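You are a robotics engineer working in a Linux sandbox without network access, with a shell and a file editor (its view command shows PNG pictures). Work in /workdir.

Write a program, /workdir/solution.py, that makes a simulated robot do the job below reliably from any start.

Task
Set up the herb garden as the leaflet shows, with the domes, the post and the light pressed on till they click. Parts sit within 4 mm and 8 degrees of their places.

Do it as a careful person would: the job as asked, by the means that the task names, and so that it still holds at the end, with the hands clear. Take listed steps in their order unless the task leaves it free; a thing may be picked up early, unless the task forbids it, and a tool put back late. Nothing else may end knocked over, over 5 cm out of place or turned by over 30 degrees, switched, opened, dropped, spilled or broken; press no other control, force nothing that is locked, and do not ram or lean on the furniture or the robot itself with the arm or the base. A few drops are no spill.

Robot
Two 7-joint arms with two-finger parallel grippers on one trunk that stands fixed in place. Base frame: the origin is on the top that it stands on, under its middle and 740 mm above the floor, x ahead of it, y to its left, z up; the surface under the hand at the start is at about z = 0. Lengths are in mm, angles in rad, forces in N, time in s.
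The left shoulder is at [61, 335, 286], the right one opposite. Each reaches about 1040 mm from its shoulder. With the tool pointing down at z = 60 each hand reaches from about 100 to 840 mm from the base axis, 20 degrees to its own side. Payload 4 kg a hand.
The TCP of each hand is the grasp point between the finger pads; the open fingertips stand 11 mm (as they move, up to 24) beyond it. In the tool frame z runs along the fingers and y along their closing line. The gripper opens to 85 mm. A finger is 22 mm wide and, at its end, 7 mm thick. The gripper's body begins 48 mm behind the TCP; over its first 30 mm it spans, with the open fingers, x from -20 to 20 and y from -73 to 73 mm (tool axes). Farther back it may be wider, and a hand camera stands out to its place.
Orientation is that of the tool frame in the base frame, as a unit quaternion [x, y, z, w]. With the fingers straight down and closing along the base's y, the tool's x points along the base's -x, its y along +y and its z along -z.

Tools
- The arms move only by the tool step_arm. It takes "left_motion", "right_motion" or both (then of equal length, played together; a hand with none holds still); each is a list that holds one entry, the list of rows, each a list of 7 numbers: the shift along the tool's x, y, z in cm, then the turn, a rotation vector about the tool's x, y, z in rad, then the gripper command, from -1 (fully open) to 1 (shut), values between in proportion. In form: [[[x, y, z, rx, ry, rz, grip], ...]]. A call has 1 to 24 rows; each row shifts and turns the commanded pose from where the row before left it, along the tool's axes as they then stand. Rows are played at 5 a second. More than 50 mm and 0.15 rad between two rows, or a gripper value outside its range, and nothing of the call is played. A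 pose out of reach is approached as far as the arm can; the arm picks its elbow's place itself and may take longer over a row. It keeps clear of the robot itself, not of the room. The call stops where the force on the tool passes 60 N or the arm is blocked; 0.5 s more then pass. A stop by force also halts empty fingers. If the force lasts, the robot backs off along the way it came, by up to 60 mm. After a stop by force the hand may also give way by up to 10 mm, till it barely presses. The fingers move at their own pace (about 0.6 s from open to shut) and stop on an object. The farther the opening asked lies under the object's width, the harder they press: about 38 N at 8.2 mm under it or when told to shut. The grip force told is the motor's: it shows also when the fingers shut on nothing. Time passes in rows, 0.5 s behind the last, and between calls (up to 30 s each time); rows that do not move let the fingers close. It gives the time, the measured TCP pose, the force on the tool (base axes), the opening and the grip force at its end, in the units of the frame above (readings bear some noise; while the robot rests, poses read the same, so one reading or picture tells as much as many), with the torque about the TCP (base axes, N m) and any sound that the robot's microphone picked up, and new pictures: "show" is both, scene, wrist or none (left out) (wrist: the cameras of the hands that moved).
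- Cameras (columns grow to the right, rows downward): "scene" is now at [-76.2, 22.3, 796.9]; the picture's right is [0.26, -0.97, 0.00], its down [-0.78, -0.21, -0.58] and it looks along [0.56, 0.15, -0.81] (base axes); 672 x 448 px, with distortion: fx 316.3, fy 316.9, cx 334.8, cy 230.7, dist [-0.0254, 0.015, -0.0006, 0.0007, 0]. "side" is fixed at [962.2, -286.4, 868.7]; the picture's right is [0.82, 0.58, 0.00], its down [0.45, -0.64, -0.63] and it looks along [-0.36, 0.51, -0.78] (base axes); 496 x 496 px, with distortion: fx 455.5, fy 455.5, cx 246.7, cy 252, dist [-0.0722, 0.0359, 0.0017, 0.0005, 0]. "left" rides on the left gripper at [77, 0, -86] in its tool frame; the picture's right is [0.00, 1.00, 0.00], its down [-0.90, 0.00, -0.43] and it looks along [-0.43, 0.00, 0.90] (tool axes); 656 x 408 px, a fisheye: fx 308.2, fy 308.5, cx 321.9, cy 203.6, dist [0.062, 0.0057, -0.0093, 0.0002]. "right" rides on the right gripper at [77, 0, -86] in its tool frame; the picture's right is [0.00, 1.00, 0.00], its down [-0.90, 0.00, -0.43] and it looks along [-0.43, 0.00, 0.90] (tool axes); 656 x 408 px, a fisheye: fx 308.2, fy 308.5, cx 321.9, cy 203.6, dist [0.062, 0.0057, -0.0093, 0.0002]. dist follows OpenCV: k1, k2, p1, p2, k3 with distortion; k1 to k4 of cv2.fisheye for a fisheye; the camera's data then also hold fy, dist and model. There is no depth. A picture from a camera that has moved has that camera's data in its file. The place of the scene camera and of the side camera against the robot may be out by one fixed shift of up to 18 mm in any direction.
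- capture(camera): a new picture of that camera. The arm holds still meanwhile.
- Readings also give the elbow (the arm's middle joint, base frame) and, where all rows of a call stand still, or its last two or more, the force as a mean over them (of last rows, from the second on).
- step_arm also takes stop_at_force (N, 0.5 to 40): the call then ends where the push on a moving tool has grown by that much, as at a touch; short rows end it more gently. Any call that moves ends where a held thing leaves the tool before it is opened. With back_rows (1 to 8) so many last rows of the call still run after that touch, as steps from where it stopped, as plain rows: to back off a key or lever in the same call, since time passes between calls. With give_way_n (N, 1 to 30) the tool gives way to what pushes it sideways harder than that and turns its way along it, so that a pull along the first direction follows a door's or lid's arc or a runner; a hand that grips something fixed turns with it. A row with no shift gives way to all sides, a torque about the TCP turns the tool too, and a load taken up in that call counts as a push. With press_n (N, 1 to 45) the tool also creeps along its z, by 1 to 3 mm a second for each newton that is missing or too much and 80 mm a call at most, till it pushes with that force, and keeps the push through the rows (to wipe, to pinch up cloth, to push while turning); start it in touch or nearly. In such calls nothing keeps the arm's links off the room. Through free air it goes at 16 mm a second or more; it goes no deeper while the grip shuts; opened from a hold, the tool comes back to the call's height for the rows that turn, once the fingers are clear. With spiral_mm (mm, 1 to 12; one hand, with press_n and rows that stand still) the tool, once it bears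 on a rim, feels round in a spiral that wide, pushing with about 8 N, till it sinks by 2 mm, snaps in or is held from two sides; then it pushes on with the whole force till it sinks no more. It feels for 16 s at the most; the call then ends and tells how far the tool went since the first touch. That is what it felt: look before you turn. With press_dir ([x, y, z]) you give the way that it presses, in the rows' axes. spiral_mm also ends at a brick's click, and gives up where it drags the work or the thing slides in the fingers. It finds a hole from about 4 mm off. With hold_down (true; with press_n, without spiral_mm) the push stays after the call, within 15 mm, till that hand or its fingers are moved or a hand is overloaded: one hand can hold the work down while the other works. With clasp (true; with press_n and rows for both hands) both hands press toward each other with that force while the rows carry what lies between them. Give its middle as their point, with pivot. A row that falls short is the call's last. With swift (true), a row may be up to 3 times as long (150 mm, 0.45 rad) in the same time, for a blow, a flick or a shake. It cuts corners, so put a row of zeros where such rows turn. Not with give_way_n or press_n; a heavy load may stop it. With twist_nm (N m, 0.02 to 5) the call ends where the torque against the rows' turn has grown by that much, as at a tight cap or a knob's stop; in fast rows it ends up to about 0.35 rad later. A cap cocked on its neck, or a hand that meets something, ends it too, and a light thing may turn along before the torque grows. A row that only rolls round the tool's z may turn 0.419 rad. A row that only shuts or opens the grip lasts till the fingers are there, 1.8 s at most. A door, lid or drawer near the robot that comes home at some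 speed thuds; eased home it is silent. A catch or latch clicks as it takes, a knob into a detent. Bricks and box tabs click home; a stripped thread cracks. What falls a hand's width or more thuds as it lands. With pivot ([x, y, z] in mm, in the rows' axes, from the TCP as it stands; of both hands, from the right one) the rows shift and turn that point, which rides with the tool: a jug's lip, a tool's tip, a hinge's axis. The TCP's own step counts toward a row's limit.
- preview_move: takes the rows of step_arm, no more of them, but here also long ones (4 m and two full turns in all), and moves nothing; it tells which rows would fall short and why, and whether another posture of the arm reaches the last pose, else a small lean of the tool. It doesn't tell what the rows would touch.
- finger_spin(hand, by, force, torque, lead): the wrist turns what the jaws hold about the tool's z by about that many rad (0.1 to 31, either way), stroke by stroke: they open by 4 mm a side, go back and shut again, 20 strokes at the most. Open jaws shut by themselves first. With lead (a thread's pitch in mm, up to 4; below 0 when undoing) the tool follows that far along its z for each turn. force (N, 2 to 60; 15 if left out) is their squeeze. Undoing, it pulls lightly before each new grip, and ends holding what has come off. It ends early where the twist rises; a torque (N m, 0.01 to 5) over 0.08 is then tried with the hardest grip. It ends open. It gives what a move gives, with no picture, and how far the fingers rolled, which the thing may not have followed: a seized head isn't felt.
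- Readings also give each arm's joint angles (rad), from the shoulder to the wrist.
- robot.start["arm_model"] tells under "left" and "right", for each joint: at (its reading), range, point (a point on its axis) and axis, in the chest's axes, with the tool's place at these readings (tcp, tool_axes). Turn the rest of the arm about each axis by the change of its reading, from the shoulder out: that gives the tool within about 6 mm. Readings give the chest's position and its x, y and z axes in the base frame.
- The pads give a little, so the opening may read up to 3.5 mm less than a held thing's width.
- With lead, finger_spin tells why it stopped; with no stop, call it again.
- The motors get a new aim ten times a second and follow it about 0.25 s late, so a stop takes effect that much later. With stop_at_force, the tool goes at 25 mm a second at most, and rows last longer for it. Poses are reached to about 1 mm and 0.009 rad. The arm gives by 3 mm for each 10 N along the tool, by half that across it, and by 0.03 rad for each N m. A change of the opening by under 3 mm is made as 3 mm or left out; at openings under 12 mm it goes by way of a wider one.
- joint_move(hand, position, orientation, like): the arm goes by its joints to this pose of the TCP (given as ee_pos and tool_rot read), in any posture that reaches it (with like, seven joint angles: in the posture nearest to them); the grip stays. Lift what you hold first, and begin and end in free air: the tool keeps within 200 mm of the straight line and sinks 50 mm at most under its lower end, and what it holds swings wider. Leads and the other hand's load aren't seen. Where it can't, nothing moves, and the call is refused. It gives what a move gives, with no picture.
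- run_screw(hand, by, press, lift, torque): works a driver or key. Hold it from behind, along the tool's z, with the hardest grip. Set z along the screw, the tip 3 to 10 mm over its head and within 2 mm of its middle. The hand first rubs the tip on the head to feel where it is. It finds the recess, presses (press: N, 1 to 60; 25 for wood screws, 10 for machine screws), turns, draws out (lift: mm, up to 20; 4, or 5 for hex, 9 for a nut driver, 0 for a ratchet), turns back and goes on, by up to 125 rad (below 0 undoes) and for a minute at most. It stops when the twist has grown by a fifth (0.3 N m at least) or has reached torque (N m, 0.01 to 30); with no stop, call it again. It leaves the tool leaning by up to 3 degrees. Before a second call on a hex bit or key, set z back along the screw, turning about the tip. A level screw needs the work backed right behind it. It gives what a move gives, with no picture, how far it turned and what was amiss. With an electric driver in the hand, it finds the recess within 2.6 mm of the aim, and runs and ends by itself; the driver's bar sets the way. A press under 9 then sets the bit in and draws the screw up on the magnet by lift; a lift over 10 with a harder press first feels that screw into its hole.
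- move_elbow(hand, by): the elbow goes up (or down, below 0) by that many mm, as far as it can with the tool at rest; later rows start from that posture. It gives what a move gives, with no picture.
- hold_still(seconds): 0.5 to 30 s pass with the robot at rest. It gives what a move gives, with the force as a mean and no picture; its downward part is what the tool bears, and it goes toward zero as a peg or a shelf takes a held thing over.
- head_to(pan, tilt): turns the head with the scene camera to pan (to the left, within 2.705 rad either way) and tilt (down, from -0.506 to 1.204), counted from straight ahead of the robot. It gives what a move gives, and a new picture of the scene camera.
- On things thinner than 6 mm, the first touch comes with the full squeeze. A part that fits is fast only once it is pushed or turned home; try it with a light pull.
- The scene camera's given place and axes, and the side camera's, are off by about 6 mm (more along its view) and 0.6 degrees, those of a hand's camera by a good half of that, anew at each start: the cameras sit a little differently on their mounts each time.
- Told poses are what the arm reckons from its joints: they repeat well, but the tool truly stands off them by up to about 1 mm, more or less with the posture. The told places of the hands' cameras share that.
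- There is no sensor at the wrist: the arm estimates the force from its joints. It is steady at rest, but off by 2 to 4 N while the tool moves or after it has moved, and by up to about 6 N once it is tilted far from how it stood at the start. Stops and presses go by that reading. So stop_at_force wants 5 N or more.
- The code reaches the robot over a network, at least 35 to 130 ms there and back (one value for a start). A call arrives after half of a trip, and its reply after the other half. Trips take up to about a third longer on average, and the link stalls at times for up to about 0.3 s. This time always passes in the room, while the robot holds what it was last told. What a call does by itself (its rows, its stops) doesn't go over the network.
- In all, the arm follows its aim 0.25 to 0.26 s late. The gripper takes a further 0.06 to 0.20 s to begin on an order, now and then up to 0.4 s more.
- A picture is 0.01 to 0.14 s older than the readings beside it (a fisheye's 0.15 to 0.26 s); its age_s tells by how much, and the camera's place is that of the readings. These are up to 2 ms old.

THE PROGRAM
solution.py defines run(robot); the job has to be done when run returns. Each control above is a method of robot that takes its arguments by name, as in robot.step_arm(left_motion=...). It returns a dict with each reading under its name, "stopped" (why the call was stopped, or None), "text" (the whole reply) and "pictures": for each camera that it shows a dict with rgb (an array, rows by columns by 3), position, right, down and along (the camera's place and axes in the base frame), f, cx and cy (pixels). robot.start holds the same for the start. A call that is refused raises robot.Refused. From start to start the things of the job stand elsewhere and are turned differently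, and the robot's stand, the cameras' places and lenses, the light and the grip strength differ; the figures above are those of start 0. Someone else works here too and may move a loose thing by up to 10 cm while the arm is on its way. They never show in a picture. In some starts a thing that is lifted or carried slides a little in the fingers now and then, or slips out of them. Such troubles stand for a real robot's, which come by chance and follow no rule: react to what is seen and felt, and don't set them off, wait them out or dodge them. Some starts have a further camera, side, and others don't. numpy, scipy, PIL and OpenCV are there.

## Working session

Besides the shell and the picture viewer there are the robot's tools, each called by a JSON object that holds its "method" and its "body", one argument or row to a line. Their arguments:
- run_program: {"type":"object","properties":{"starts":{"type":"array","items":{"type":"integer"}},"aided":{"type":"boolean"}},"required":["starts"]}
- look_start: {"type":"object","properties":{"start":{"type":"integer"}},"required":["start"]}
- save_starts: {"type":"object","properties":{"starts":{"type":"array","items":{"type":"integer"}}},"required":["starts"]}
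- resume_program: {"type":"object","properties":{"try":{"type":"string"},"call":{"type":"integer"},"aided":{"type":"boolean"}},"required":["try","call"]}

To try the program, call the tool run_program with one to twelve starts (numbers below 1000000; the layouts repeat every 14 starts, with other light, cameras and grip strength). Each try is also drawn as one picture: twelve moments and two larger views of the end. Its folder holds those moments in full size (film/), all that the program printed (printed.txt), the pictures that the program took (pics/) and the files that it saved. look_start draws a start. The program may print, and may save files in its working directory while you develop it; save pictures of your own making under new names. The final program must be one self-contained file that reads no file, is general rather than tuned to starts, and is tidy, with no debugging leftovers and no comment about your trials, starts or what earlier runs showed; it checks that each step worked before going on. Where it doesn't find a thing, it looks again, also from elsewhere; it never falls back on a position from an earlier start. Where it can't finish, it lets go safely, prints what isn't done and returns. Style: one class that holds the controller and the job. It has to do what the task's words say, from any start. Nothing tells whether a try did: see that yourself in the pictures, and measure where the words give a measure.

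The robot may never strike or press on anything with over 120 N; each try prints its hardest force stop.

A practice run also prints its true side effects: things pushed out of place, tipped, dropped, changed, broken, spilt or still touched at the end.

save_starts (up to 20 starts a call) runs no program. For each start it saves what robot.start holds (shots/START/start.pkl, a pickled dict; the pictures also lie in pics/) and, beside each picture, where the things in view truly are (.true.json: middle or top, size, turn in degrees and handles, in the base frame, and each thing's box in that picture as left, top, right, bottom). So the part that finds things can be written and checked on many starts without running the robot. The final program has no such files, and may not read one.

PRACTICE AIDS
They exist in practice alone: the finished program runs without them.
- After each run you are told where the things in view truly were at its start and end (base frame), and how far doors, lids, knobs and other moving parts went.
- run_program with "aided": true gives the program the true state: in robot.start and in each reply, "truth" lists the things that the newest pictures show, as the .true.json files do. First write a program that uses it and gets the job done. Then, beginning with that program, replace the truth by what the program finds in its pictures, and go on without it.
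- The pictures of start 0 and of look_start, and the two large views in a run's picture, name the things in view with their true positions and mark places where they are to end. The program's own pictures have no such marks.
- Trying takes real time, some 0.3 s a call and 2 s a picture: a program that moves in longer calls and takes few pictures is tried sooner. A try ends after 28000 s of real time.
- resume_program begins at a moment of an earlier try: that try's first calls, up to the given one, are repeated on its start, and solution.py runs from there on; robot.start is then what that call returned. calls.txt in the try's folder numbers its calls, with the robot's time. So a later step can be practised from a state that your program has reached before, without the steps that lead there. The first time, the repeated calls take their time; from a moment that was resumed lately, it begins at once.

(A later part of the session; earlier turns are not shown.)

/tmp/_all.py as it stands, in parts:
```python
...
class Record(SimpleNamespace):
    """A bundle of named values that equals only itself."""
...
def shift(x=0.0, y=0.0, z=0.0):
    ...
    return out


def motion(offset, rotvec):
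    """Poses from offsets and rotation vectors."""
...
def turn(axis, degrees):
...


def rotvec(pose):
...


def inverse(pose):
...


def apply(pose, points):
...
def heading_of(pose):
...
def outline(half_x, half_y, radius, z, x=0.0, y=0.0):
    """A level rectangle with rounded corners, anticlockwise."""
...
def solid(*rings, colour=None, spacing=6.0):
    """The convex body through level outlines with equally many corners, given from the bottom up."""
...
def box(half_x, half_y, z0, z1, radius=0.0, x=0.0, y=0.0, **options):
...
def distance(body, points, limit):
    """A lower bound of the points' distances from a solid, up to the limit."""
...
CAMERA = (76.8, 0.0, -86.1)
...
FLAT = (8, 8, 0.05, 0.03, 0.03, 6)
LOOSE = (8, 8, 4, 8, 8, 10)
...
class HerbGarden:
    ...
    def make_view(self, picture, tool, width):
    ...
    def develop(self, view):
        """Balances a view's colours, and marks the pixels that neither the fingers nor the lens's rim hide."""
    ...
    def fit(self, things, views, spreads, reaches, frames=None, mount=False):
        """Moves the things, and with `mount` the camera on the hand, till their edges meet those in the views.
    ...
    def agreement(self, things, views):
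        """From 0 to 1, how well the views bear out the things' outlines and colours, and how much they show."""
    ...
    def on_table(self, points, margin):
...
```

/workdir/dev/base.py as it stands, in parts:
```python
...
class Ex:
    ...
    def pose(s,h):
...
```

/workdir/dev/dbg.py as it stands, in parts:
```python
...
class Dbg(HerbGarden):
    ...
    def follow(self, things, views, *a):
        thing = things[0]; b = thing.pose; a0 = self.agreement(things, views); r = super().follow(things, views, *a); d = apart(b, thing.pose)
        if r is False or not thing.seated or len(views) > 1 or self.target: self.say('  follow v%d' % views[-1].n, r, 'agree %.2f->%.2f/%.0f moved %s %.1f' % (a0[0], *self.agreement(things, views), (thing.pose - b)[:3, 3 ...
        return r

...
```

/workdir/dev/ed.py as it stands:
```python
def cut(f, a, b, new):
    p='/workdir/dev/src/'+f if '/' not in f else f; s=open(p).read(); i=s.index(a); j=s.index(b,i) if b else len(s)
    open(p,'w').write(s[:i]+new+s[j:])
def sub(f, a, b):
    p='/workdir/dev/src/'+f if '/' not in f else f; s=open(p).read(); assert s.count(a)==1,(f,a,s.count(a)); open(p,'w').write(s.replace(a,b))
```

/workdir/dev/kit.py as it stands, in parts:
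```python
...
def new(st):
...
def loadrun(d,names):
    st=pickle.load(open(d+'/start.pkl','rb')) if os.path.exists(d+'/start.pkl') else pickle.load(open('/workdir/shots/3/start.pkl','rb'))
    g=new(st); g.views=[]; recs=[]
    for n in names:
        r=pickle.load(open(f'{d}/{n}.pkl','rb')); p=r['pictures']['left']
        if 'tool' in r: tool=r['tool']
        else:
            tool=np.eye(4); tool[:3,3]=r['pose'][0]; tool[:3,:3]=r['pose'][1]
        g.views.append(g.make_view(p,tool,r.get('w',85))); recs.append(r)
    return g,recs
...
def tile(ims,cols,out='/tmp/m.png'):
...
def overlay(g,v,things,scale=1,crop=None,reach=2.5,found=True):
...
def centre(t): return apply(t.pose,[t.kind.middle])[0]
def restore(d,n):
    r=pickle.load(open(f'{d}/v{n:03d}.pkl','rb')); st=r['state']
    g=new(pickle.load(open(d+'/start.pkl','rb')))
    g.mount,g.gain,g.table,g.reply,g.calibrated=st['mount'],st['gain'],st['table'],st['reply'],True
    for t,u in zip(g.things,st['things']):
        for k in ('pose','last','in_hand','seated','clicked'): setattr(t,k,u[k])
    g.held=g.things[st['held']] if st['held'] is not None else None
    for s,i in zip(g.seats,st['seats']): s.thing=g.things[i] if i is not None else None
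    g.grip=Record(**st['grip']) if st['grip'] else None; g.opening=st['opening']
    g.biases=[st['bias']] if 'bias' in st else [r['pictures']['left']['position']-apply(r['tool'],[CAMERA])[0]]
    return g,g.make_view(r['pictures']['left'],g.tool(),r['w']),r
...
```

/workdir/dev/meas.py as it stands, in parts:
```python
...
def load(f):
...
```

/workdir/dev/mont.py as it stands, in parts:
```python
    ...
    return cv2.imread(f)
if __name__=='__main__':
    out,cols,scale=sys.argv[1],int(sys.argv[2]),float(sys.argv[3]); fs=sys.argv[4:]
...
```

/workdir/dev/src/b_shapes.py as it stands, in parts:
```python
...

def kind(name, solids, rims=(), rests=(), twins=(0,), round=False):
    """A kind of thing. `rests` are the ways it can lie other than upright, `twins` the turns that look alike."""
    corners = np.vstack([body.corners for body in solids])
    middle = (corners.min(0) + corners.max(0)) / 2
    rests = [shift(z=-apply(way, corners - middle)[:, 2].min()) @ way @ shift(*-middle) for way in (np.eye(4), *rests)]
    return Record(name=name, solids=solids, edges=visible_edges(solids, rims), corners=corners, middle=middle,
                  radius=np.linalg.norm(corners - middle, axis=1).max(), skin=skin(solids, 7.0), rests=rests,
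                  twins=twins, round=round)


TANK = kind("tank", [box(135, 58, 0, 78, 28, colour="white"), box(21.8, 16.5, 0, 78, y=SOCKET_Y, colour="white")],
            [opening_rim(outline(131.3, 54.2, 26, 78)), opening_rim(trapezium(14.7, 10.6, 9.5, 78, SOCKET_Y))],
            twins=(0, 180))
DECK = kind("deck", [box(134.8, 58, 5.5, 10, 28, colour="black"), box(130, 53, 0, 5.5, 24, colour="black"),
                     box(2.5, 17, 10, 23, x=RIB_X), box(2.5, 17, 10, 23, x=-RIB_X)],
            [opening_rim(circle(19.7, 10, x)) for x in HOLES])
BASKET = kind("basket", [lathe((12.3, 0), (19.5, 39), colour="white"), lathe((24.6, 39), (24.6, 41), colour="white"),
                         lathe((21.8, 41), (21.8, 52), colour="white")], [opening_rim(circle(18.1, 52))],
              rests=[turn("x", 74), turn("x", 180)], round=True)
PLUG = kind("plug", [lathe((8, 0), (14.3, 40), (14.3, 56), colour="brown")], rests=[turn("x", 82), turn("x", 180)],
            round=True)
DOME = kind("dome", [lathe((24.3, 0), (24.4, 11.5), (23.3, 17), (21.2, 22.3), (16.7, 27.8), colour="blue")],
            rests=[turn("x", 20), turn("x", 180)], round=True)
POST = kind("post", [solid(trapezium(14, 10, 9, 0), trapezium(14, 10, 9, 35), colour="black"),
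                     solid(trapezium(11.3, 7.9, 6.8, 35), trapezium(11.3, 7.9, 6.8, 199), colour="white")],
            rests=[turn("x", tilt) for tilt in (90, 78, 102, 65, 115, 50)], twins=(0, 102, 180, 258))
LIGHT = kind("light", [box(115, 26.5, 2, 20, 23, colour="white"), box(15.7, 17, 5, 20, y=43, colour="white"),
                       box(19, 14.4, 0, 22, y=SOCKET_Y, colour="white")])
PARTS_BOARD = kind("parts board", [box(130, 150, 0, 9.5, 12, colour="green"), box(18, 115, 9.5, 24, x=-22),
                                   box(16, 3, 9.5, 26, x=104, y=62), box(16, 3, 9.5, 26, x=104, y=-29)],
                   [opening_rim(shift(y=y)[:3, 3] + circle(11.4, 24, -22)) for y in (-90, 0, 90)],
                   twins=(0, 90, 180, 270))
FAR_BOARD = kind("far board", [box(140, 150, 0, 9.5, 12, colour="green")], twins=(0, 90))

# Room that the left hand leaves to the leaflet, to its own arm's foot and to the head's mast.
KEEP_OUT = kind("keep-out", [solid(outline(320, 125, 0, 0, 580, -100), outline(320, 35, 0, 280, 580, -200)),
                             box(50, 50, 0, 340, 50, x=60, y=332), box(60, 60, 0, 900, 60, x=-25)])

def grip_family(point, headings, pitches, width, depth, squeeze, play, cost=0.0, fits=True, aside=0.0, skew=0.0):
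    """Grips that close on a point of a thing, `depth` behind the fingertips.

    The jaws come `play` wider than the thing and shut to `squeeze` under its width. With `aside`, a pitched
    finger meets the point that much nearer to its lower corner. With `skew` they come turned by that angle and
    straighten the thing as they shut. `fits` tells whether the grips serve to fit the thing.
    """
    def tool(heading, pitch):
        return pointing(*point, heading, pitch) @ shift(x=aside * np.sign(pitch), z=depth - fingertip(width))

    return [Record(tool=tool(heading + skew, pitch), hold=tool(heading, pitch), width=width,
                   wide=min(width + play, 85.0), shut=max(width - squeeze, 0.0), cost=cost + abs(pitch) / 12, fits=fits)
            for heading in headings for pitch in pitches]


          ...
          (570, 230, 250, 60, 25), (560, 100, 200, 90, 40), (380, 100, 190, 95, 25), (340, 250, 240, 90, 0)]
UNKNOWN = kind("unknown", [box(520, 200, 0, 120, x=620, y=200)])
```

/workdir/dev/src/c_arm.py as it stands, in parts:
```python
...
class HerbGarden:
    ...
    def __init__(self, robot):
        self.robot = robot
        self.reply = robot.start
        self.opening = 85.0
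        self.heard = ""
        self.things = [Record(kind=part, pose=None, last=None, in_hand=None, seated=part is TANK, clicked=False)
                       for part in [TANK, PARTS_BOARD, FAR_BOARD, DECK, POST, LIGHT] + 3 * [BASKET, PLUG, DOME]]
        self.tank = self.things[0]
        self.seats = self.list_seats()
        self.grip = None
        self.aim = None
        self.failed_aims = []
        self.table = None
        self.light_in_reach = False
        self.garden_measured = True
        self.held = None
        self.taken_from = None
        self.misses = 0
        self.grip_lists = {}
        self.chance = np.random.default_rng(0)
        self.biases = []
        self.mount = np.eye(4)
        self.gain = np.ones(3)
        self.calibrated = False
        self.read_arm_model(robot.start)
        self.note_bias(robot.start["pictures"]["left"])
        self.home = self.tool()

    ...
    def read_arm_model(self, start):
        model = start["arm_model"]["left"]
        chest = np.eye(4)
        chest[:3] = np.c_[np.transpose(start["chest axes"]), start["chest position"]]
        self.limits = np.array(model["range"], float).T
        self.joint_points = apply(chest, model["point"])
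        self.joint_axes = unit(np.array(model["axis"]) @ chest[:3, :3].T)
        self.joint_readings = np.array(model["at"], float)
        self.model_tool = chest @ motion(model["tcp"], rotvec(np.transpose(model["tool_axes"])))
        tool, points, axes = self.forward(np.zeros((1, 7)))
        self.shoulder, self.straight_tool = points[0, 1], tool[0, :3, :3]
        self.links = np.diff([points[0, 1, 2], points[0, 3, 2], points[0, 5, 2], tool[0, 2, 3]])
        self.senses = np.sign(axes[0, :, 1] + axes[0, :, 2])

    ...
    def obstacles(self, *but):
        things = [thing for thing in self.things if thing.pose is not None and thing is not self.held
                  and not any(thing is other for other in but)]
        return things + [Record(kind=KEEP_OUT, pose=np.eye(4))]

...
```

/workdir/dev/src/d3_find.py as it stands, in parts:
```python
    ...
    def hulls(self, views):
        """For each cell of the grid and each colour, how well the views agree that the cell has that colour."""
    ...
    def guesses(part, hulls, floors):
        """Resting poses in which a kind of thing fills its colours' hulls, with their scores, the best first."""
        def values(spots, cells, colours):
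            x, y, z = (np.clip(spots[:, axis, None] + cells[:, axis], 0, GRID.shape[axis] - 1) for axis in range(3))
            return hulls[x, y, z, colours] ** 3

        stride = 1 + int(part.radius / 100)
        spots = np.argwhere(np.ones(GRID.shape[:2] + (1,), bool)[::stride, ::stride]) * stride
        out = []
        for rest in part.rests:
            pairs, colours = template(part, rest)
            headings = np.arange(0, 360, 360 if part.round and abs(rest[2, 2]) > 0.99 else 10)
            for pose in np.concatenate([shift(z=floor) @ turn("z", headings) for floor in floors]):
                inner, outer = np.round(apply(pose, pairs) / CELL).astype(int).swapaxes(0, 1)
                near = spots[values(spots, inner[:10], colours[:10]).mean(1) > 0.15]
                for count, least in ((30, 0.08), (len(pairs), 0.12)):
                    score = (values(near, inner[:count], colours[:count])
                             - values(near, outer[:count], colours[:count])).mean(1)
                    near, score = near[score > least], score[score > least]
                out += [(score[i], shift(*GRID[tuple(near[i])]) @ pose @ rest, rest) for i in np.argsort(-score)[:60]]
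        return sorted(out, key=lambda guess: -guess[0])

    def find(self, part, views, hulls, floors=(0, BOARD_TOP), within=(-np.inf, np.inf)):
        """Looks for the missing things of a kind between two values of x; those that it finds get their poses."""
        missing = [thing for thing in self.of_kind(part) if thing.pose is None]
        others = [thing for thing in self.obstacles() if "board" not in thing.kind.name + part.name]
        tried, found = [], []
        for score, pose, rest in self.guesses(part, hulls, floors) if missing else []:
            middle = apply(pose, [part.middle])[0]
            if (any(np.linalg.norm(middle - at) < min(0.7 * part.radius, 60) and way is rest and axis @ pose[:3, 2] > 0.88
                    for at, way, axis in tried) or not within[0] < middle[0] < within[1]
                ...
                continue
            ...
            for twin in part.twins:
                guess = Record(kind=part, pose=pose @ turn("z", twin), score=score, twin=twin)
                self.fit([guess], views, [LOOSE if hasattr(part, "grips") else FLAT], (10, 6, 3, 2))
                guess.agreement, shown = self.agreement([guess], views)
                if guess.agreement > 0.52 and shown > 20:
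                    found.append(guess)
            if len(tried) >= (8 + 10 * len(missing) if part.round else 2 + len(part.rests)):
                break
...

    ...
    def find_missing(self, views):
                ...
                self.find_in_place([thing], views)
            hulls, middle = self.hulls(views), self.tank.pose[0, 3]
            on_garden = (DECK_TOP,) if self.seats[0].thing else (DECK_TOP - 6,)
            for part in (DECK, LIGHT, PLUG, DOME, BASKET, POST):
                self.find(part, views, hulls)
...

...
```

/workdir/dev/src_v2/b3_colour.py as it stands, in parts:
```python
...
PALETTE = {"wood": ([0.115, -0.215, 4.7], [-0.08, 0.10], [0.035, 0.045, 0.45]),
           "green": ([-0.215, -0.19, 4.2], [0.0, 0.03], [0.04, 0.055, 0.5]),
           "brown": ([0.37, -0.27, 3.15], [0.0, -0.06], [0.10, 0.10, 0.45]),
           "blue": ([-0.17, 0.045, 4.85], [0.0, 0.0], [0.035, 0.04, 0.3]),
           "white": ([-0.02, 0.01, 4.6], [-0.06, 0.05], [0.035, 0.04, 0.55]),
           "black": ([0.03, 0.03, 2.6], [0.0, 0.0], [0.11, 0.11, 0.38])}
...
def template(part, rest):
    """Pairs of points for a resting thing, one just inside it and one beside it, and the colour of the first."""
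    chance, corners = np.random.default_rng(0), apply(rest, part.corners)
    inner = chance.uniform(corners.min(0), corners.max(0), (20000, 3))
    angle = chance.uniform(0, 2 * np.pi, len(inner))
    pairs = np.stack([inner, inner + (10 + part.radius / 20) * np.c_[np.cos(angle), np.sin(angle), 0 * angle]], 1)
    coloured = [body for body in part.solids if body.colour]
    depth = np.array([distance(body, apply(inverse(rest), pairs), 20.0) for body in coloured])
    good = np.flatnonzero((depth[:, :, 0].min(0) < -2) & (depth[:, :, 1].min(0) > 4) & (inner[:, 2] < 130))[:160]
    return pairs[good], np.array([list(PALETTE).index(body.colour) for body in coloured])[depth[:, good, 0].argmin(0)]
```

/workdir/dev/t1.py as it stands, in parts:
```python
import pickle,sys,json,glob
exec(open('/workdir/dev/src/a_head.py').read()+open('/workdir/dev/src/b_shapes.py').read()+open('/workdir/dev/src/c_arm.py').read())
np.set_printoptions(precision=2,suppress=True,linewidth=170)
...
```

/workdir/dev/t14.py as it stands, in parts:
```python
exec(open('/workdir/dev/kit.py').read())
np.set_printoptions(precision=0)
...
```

View /tmp/m.png

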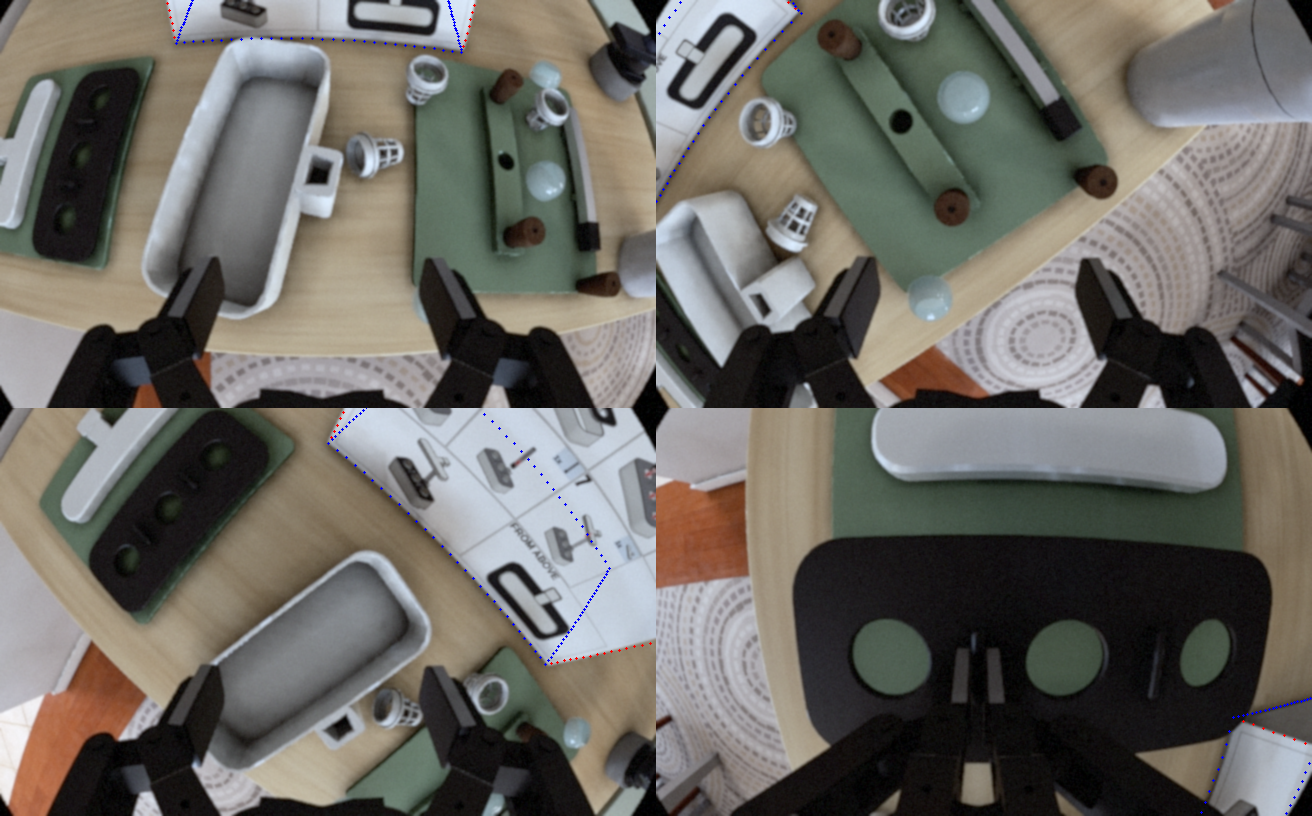

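```bash
cd /workdir && cat > /tmp/e7.py <<'EOF'
exec(open('/workdir/dev/ed.py').read())
cut('b_shapes.py','# Room that the left hand leaves','def grip_family','''LEAFLET = kind("leaflet", [solid(outline(210, 20, 0, 0, y=-20), outline(210, 10, 0, 40, y=-30), colour="white"),
                           solid(outline(210, 76, 0, 0, y=-116), outline(210, 76, 0, 40, y=-116)),
                           solid(outline(210, 86, 0, 40, y=-106), outline(210, 3, 0, 268, y=-136))])

# Room that the left hand leaves to its own arm's foot and to the head's mast.
TRUNK = kind("trunk", [box(50, 50, 0, 340, 50, x=60, y=332), box(60, 60, 0, 900, 60, x=-25)])


''')
sub('b_shapes.py','UNKNOWN = kind("unknown", [box(520, 200, 0, 120, x=620, y=200)])','''UNKNOWN = kind("unknown", [box(520, 200, 0, 120, x=620, y=200),
                           solid(outline(320, 125, 0, 0, 580, -100), outline(320, 55, 0, 280, 580, -170))])''')
sub('c_arm.py','[TANK, PARTS_BOARD, FAR_BOARD, DECK, POST, LIGHT] + 3 * [BASKET, PLUG, DOME]]','[TANK, PARTS_BOARD, FAR_BOARD, DECK, POST, LIGHT, *3 * [BASKET, PLUG, DOME], LEAFLET]]')
sub('c_arm.py','Record(kind=KEEP_OUT, pose','Record(kind=TRUNK, pose')
sub('d3_find.py','''            hulls, middle = self.hulls(views), self.tank.pose[0, 3]
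''','''            hulls, middle = self.hulls(views), self.tank.pose[0, 3]
            self.find(LEAFLET, views, hulls, (0,))
''')
EOF
python /tmp/e7.py; cat > dev/t15.py <<'EOF'
exec(open('/workdir/dev/kit.py').read())
np.set_printoptions(precision=1)
def runsurvey(d):
    g=new(pickle.load(open(d+'/start.pkl','rb'))); V=[]; tr=[]
    for n in range(12):
        r=pickle.load(open(f'{d}/v{n:03d}.pkl','rb')); p=r['pictures']['left']; tr+=r['truth']
        T=motion(p['position'],rotvec(np.c_[p['right'],p['down'],p['along']])); tool=r['tool'].copy(); tool[:3,3]=p['position']-tool[:3,:3]@CAMERA
        V.append(g.make_view(p,tool,r['w']))
    return g,V,tr
if __name__=='__main__':
  for d in sorted(glob.glob('runs/02[345]_*')):
    g,V,tr=runsurvey(d); g2,_,_=restore(d,12); g.mount,g.gain,g.table,g.calibrated=g2.mount,g2.gain,g2.table,True
    for v in V: g.develop(v)
    g.tank.pose=g2.tank.pose; t0=time.time(); H=g.hulls(V); G=g.guesses(LEAFLET,H,(0,)); g.find(LEAFLET,V,H,(0,)); L=g.things[-1]
    u=next(t for t in tr if 'leaflet' in t['name'])
    print(d,'%.0fs'%(time.time()-t0),'score %.2f'%(G[0][0] if G else 0),None if L.pose is None else (centre(L)-u['centre'],'%.1f'%(heading_of(L.pose)-(u['yaw']%360-180)),'%.2f/%.0f'%g.agreement([L],V)))
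EOF
python dev/t15.py
```

```text
runs/023_start0 2s score 0.40 None
runs/023_start2 2s score 0.42 None
runs/023_start3 1s score 0.43 None
runs/023_start8 1s score 0.43 None
runs/024_start4 1s score 0.41 None
runs/024_start5 1s score 0.42 None
runs/024_start6 1s score 0.42 None
runs/024_start7 1s score 0.42 None
runs/025_start10 2s score 0.44 None
runs/025_start11 2s score 0.44 None
runs/025_start12 2s score 0.42 None
runs/025_start13 2s score 0.44 None
runs/025_start4 2s score 0.42 None
runs/025_start9 2s score 0.43 None
```

```bash
cd /workdir && cat > /tmp/a10.py <<'EOF'
__name__='x'; exec(open('/workdir/dev/t15.py').read())
for d in ['runs/025_start4','runs/025_start11']:
    g,V,tr=runsurvey(d); g2,_,_=restore(d,12); g.mount,g.gain,g.table,g.calibrated=g2.mount,g2.gain,g2.table,True
    for v in V: g.develop(v)
    g.tank.pose=g2.tank.pose; H=g.hulls(V); G=g.guesses(LEAFLET,H,(0,))
    u=next(t for t in tr if 'leaflet' in t['name']); print(u['centre'],u['yaw'],LEAFLET.middle)
    for s,p,_ in G[:3]+G[10:100:20]: print('%.2f'%s,apply(p,[LEAFLET.middle])[0],heading_of(p), g.on_table(apply(p,[LEAFLET.middle])[0],0))
    L=g.things[-1]; L.pose=shift(*u['centre'][:2],0)@turn('z',u['yaw']+180)@shift(y=96); print(g.agreement([L],V)); g.fit([L],V,[FLAT],(10,6,3,2)); print(centre(L),g.agreement([L],V))
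tile([overlay(g,V[i],[L]) for i in (0,1,5,2)],2)
EOF
python /tmp/a10.py
```

```text
[522.0, -92.0, 133.0] 178.0 [  0. -96. 134.]
0.42 [1150.  340.  134.] 0.0 True
0.42 [1165.  340.  134.] 0.0 True
0.40 [1120.  340.  134.] 0.0 True
0.35 [1030.  340.  134.] 0.0 True
0.29 [460. 340. 134.] 0.0 True
0.26 [325. 340. 134.] 0.0 True
0.24 [880. 340. 134.] 0.0 True
0.23 [265. 340. 134.] 0.0 True
(np.float64(0.6734012345087924), np.float64(263.2141132112708))
[521.5 -93.  134. ] (np.float64(0.8271490425678492), np.float64(264.1579783341065))
[619.0, -95.0, 133.0] -176.0 [  0. -96. 134.]
0.44 [1165.  340.  134.] 0.0 True
0.44 [1150.  340.  134.] 0.0 True
0.42 [1120.  340.  134.] 0.0 True
0.37 [1075.  340.  134.] 0.0 True
0.34 [355. 340. 134.] 0.0 True
0.31 [940. 340. 134.] 0.0 True
0.29 [ 70. 235. 134.] 0.0 True
0.27 [ 85. 235. 134.] 0.0 True
(np.float64(0.6373399968235061), np.float64(227.35574720663078))
[621.3 -96.8 134. ] (np.float64(0.8574801575572716), np.float64(226.86446410313158))
```

View /tmp/m.png

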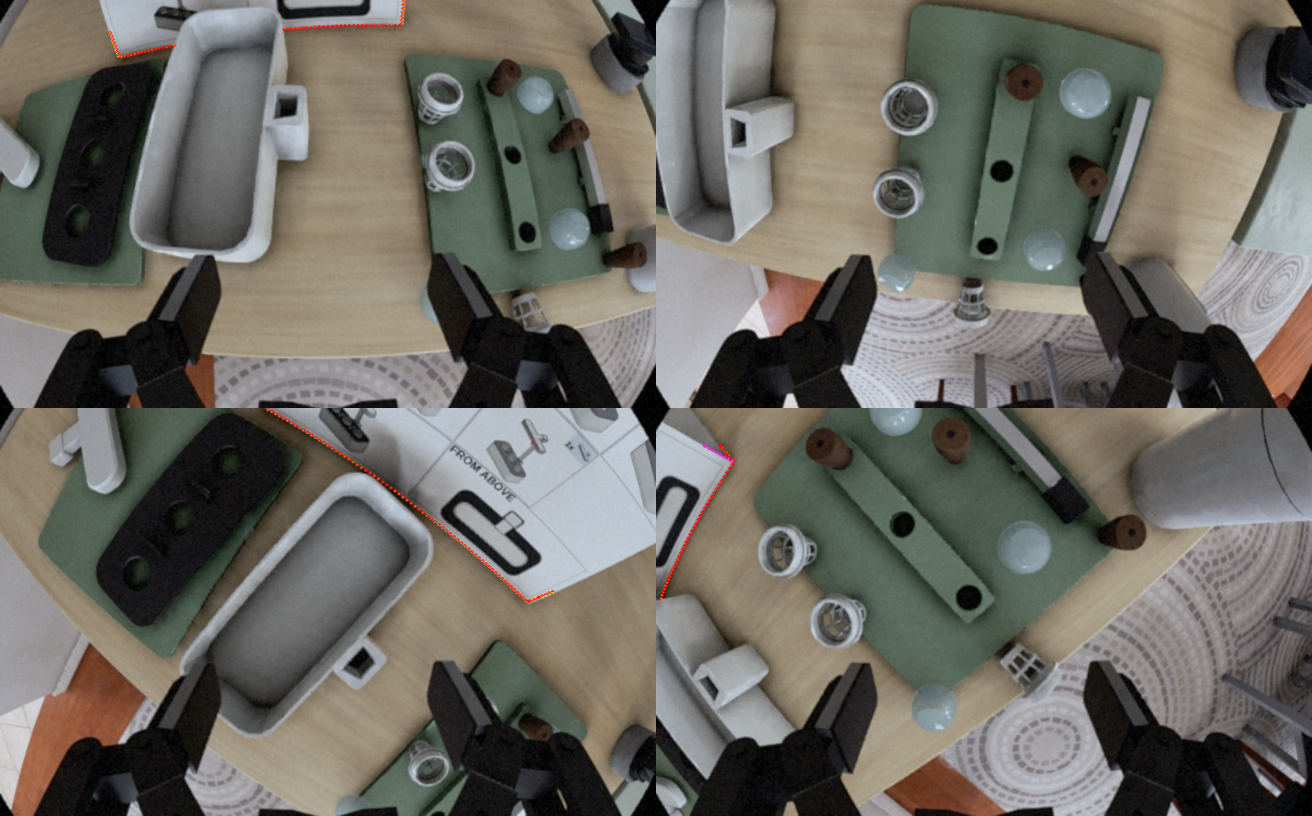

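```bash
cd /workdir && cat > /tmp/e8.py <<'EOF'
exec(open('/workdir/dev/ed.py').read())
cut('b3_colour.py','    depth = np.array([distance',None,'''    depth = np.array([distance(body, apply(inverse(rest), inner), 20.0) for body in coloured])
    beside = np.min([distance(body, apply(inverse(rest), pairs[:, 1]), 20.0) for body in part.solids], 0)
    good = np.flatnonzero((depth.min(0) < -2) & (beside > 4) & (inner[:, 2] < 130))[:160]
    return pairs[good], np.array([list(PALETTE).index(body.colour) for body in coloured])[depth[:, good].argmin(0)]
''')
EOF
python /tmp/e8.py;  python dev/t15.py
```

```text
runs/023_start0 1s score 0.47 None
runs/023_start2 1s score 0.46 None
runs/023_start3 1s score 0.47 (array([0.2, 0.4, 1. ]), '-0.3', '0.90/236')
runs/023_start8 1s score 0.41 (array([-2.1, -2. ,  1. ]), '-0.0', '0.86/209')
runs/024_start4 1s score 0.49 (array([-0.6, -1.2,  1. ]), '0.2', '0.83/263')
runs/024_start5 1s score 0.40 None
runs/024_start6 1s score 0.40 (array([1.2, 1.2, 1. ]), '0.6', '0.88/209')
runs/024_start7 1s score 0.44 (array([-3.6, -4. ,  1. ]), '0.2', '0.90/264')
runs/025_start10 1s score 0.42 (array([-0.1, -3.8,  1. ]), '0.0', '0.86/231')
runs/025_start11 2s score 0.39 None
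runs/025_start12 1s score 0.47 None
runs/025_start13 2s score 0.44 (array([ 1.7, -3.2,  1. ]), '0.5', '0.86/215')
runs/025_start4 1s score 0.50 (array([-0.5, -1. ,  1. ]), '0.3', '0.83/264')
runs/025_start9 2s score 0.40 (array([-2.9, -2.1,  1. ]), '0.0', '0.87/265')
```

```bash
cd /workdir && cat > /tmp/e9.py <<'EOF'
exec(open('/workdir/dev/ed.py').read())
cut('b_shapes.py','LEAFLET = kind(','# Room that the left','''LEAFLET = kind("leaflet", [solid(outline(210, 20, 0, 0, y=-20), outline(210, 18, 0, 8, y=-22), colour="white"),
                           solid(outline(210, 1, 0, 8, y=-5), outline(210, 1, 0, 80, y=-41), colour="white"),
                           solid(outline(210, 95, 0, 0, y=-97), outline(210, 2, 0, 268, y=-137))])

''')
EOF
python /tmp/e9.py;  python dev/t15.py; sed -i "s#\['runs/025_start4','runs/025_start11'\]#['runs/023_start0','runs/025_start11']#" /tmp/a10.py; python /tmp/a10.py
```

```text
runs/023_start0 2s score 0.58 None
runs/023_start2 1s score 0.75 (array([-16. ,   0.8,   1. ]), '0.4', '0.58/349')
runs/023_start3 2s score 0.56 (array([0.2, 0.4, 1. ]), '-0.3', '0.79/302')
runs/023_start8 1s score 0.65 (array([-2.1, -1.9,  1. ]), '-0.0', '0.74/303')
runs/024_start4 1s score 0.60 (array([-0.8, -1.1,  1. ]), '0.2', '0.71/351')
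runs/024_start5 1s score 0.49 None
runs/024_start6 1s score 0.90 (array([1. , 1.3, 1. ]), '0.6', '0.76/287')
runs/024_start7 1s score 0.65 (array([-3.3, -4. ,  1. ]), '0.2', '0.78/338')
runs/025_start10 1s score 0.54 None
runs/025_start11 2s score 0.55 (array([ 1.9, -1.5,  1. ]), '0.2', '0.77/298')
runs/025_start12 2s score 0.74 (array([-2. , -2.3,  1. ]), '-0.4', '0.70/326')
runs/025_start13 2s score 0.77 (array([ 1. , -3.1,  1. ]), '0.6', '0.75/288')
runs/025_start4 1s score 0.58 (array([-0.5, -1. ,  1. ]), '0.3', '0.71/354')
runs/025_start9 1s score 0.52 None
[594.0, -105.0, 133.0] 172.0 [  0. -96. 134.]
0.58 [ 685. -125.  134.] 0.0 True
0.57 [580. -95. 134.] -10.000000000000002 True
0.55 [565. -95. 134.] -10.000000000000002 True
0.47 [ 595. -110.  134.] -10.000000000000002 True
0.40 [ 655. -110.  134.] -10.000000000000002 True
0.37 [670. -80. 134.] -30.00000000000003 True
0.35 [955. 100. 134.] 0.0 True
0.34 [925. 295. 134.] -109.99999999999999 True
(np.float64(0.44940678210077156), np.float64(310.5962408812747))
[ 592.7 -110.   134. ] (np.float64(0.748053409821105), np.float64(304.9283129240211))
[619.0, -95.0, 133.0] -176.0 [  0. -96. 134.]
0.55 [610. -95. 134.] 0.0 True
0.53 [625. -95. 134.] 0.0 True
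0.51 [ 490. -140.  134.] 89.99999999999999 True
0.44 [625.  70. 134.] 180.0 True
0.40 [ 70. 385. 134.] 180.0 True
0.38 [970. 145. 134.] -50.00000000000001 True
0.36 [685. -95. 134.] 9.999999999999998 True
0.34 [1060.  355.  134.] 100.0 True
(np.float64(0.5728901602483704), np.float64(299.9599721511816))
[620.9 -96.5 134. ] (np.float64(0.7675163415187198), np.float64(298.3710219178235))
```

```bash
cd /workdir && cat > /tmp/e10.py <<'EOF'
exec(open('/workdir/dev/ed.py').read())
sub('d3_find.py','[LOOSE if hasattr(part, "grips") else FLAT], (10, 6, 3, 2))','''[LOOSE if hasattr(part, "grips") else FLAT],
                         (30, 25, 16) * (part is LEAFLET) + (10, 6, 3, 2))''')
sub('d3_find.py','if len(tried) >= (8 + 10 * len(missing) if part.round else 2 + len(part.rests)):','if len(tried) >= (8 + 10 * len(missing) if part.round else 2 + len(part.rests) + 3 * (part is LEAFLET)):')
EOF
python /tmp/e10.py;  python dev/t15.py
```

```text
runs/023_start0 2s score 0.58 (array([-1.4, -5. ,  1. ]), '0.2', '0.75/305')
runs/023_start2 2s score 0.75 (array([-2.6, -1.7,  1. ]), '0.4', '0.72/342')
runs/023_start3 2s score 0.56 (array([0.2, 0.4, 1. ]), '-0.3', '0.79/302')
runs/023_start8 2s score 0.65 (array([-2.1, -1.9,  1. ]), '0.0', '0.74/302')
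runs/024_start4 2s score 0.60 (array([-0.8, -1.1,  1. ]), '0.2', '0.71/351')
runs/024_start5 2s score 0.49 None
runs/024_start6 2s score 0.90 (array([1. , 1.3, 1. ]), '0.6', '0.76/287')
runs/024_start7 2s score 0.65 (array([-3.3, -4. ,  1. ]), '0.2', '0.78/337')
runs/025_start10 2s score 0.54 None
runs/025_start11 2s score 0.55 (array([ 1.9, -1.5,  1. ]), '0.2', '0.77/298')
runs/025_start12 2s score 0.74 (array([-2. , -2.3,  1. ]), '-0.4', '0.70/326')
runs/025_start13 2s score 0.77 (array([ 1. , -3.1,  1. ]), '0.6', '0.75/288')
runs/025_start4 2s score 0.58 (array([-0.5, -1. ,  1. ]), '0.3', '0.71/354')
runs/025_start9 2s score 0.52 (array([-2.7, -2.1,  1. ]), '0.0', '0.75/348')
```

```bash
cd /workdir && sed -i "s#\['runs/023_start0','runs/025_start11'\]#['runs/024_start5','runs/025_start10']#; s#G\[:3\]+G\[10:100:20\]#G[:8]#" /tmp/a10.py; cat >> /tmp/a10.py <<'EOF'
top=H[:,:,0]; im=(top[...,[4,1,0]]*255).astype(np.uint8).transpose(1,0,2)[::-1]
cv2.imwrite('/tmp/m.png',cv2.resize(im,None,fx=4,fy=4,interpolation=cv2.INTER_NEAREST))
EOF
python /tmp/a10.py
```

```text
[598.0, -101.0, 133.0] 174.0 [  0. -96. 134.]
0.49 [895.  85. 134.] 70.0 True
0.46 [550. -95. 134.] -10.000000000000002 True
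0.45 [ 565. -110.  134.] -90.00000000000001 True
0.45 [760.  25. 134.] -109.99999999999999 True
0.45 [130. 385. 134.] 180.0 True
0.44 [910.  85. 134.] 80.0 True
0.44 [730.  85. 134.] -130.0 True
0.44 [115. 385. 134.] 180.0 True
(np.float64(0.4182029556660525), np.float64(306.0955163692448))
[ 596.3 -104.2  134. ] (np.float64(0.693278530355897), np.float64(301.4546508306654))
[642.0, -105.0, 133.0] -178.0 [  0. -96. 134.]
0.54 [ 730. -110.  134.] 9.999999999999998 True
0.53 [ 520. -140.  134.] 89.99999999999999 True
0.52 [ 745. -110.  134.] 9.999999999999998 True
0.48 [ 655. -140.  134.] 29.999999999999996 True
0.48 [ 520. -125.  134.] 89.99999999999999 True
0.46 [1045.  430.  134.] 89.99999999999999 False
0.44 [130. 385. 134.] 180.0 True
0.44 [115. 415. 134.] -160.00000000000003 False
(np.float64(0.47544519942588415), np.float64(302.8560442090913))
[ 642.1 -108.6  134. ] (np.float64(0.7661389094229348), np.float64(299.8711629521006))
```

View /tmp/m.png

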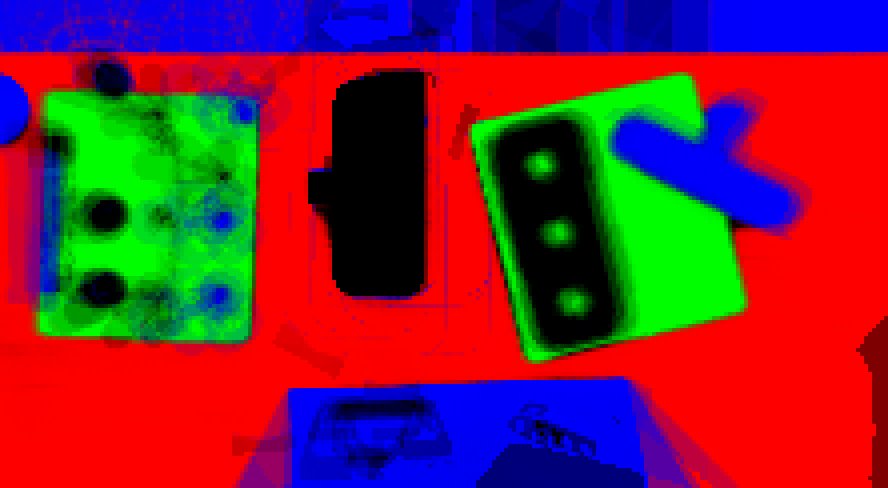

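```bash
cd /workdir && cat > /tmp/e11.py <<'EOF'
exec(open('/workdir/dev/ed.py').read())
sub('b3_colour.py','''    chance, corners = np.random.default_rng(0), apply(rest, part.corners)
''','''    coloured = [body for body in part.solids if body.colour]
    chance, corners = np.random.default_rng(0), apply(rest, np.vstack([body.corners for body in coloured]))
''')
sub('b3_colour.py','''    coloured = [body for body in part.solids if body.colour]
    depth''','''    depth''')
sub('b_shapes.py','solid(outline(210, 20, 0, 0, y=-20), outline(210, 18, 0, 8, y=-22), colour="white")','solid(outline(210, 10, 0, 0, y=-10), outline(210, 8, 0, 8, y=-12), colour="white")')
sub('d3_find.py','headings = np.arange(0, 360, 360 if part.round and abs(rest[2, 2]) > 0.99 else 10)','headings = np.arange(0, 360, 360 if part.round and abs(rest[2, 2]) > 0.99 else min(10, 900 // part.radius))')
sub('d3_find.py','(30, 25, 16) * (part is LEAFLET)','(25, 16) * (part is LEAFLET)')
sub('d3_find.py',' + 3 * (part is LEAFLET)):','):')
EOF
python /tmp/e11.py;  python dev/t15.py
```

```text
runs/023_start0 2s score 0.77 (array([ 55.1, -12.8,   1. ]), '0.1', '0.58/272')
runs/023_start2 2s score 0.77 (array([-2.6, -1.7,  1. ]), '0.4', '0.72/342')
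runs/023_start3 2s score 0.66 (array([57.1, -3. ,  1. ]), '-0.3', '0.62/279')
runs/023_start8 2s score 0.59 (array([-2.1, -1.9,  1. ]), '0.0', '0.74/303')
runs/024_start4 2s score 0.68 (array([-0.8, -1.1,  1. ]), '0.2', '0.71/351')
runs/024_start5 2s score 0.69 (array([-1.7, -3.3,  1. ]), '0.3', '0.69/301')
runs/024_start6 2s score 0.78 (array([1. , 1.3, 1. ]), '0.6', '0.76/287')
runs/024_start7 2s score 0.77 (array([-3.3, -4. ,  1. ]), '0.2', '0.78/337')
runs/025_start10 2s score 0.64 (array([ 0.1, -3.6,  1. ]), '0.0', '0.77/300')
runs/025_start11 3s score 0.78 (array([ 1.9, -1.5,  1. ]), '0.2', '0.77/298')
runs/025_start12 2s score 0.80 (array([-2. , -2.3,  1. ]), '-0.4', '0.70/326')
runs/025_start13 2s score 0.67 (array([ 1. , -3.1,  1. ]), '0.6', '0.75/288')
runs/025_start4 2s score 0.67 (array([-0.5, -1. ,  1. ]), '0.3', '0.71/354')
runs/025_start9 2s score 0.72 (array([-2.7, -2.1,  1. ]), '0.0', '0.75/348')
```

```bash
cd /workdir && cat > /tmp/e12.py <<'EOF'
exec(open('/workdir/dev/ed.py').read())
sub('b_shapes.py','twins=(0,), round','twins=(np.eye(4),), round')
sub('b_shapes.py','`twins` the turns that look alike','`twins` the moves that hardly show')
sub('b_shapes.py','twins=(0, 180))','twins=turn("z", [0, 180]))')
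sub('b_shapes.py','twins=(0, 102, 180, 258))','twins=turn("z", [0, 102, 180, 258]))')
sub('b_shapes.py','twins=(0, 90, 180, 270))','twins=turn("z", [0, 90, 180, 270]))')
sub('b_shapes.py','twins=(0, 90))','twins=turn("z", [0, 90]))')
sub('b_shapes.py','outline(210, 2, 0, 268, y=-137))])','outline(210, 2, 0, 268, y=-137))],\n               twins=shift(np.arange(-80, 81, 40)))')
sub('d3_find.py','pose=pose @ turn("z", twin), score=score, twin=twin)','pose=pose @ twin, score=score)')
EOF
python /tmp/e12.py;  python dev/t15.py
```

```text
runs/023_start0 4s score 0.77 (array([-1.4, -5. ,  1. ]), '0.2', '0.75/305')
runs/023_start2 4s score 0.77 (array([-2.6, -1.7,  1. ]), '0.4', '0.72/342')
runs/023_start3 4s score 0.66 (array([0.2, 0.4, 1. ]), '-0.3', '0.79/302')
runs/023_start8 4s score 0.59 (array([-2.1, -1.9,  1. ]), '0.0', '0.74/303')
runs/024_start4 4s score 0.68 (array([-0.8, -1.1,  1. ]), '0.2', '0.71/351')
runs/024_start5 4s score 0.69 (array([-1.7, -3.3,  1. ]), '0.3', '0.69/301')
runs/024_start6 4s score 0.78 (array([1. , 1.3, 1. ]), '0.6', '0.76/287')
runs/024_start7 4s score 0.77 (array([-3.3, -4. ,  1. ]), '0.2', '0.78/337')
runs/025_start10 4s score 0.64 (array([ 0.1, -3.6,  1. ]), '0.0', '0.77/300')
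runs/025_start11 4s score 0.78 (array([ 1.9, -1.5,  1. ]), '0.2', '0.77/298')
runs/025_start12 4s score 0.80 (array([-2. , -2.3,  1. ]), '-0.4', '0.70/326')
runs/025_start13 4s score 0.67 (array([ 1. , -3.1,  1. ]), '0.6', '0.75/288')
runs/025_start4 4s score 0.67 (array([-0.5, -1. ,  1. ]), '0.3', '0.71/354')
runs/025_start9 4s score 0.72 (array([-2.7, -2.1,  1. ]), '0.0', '0.75/348')
```

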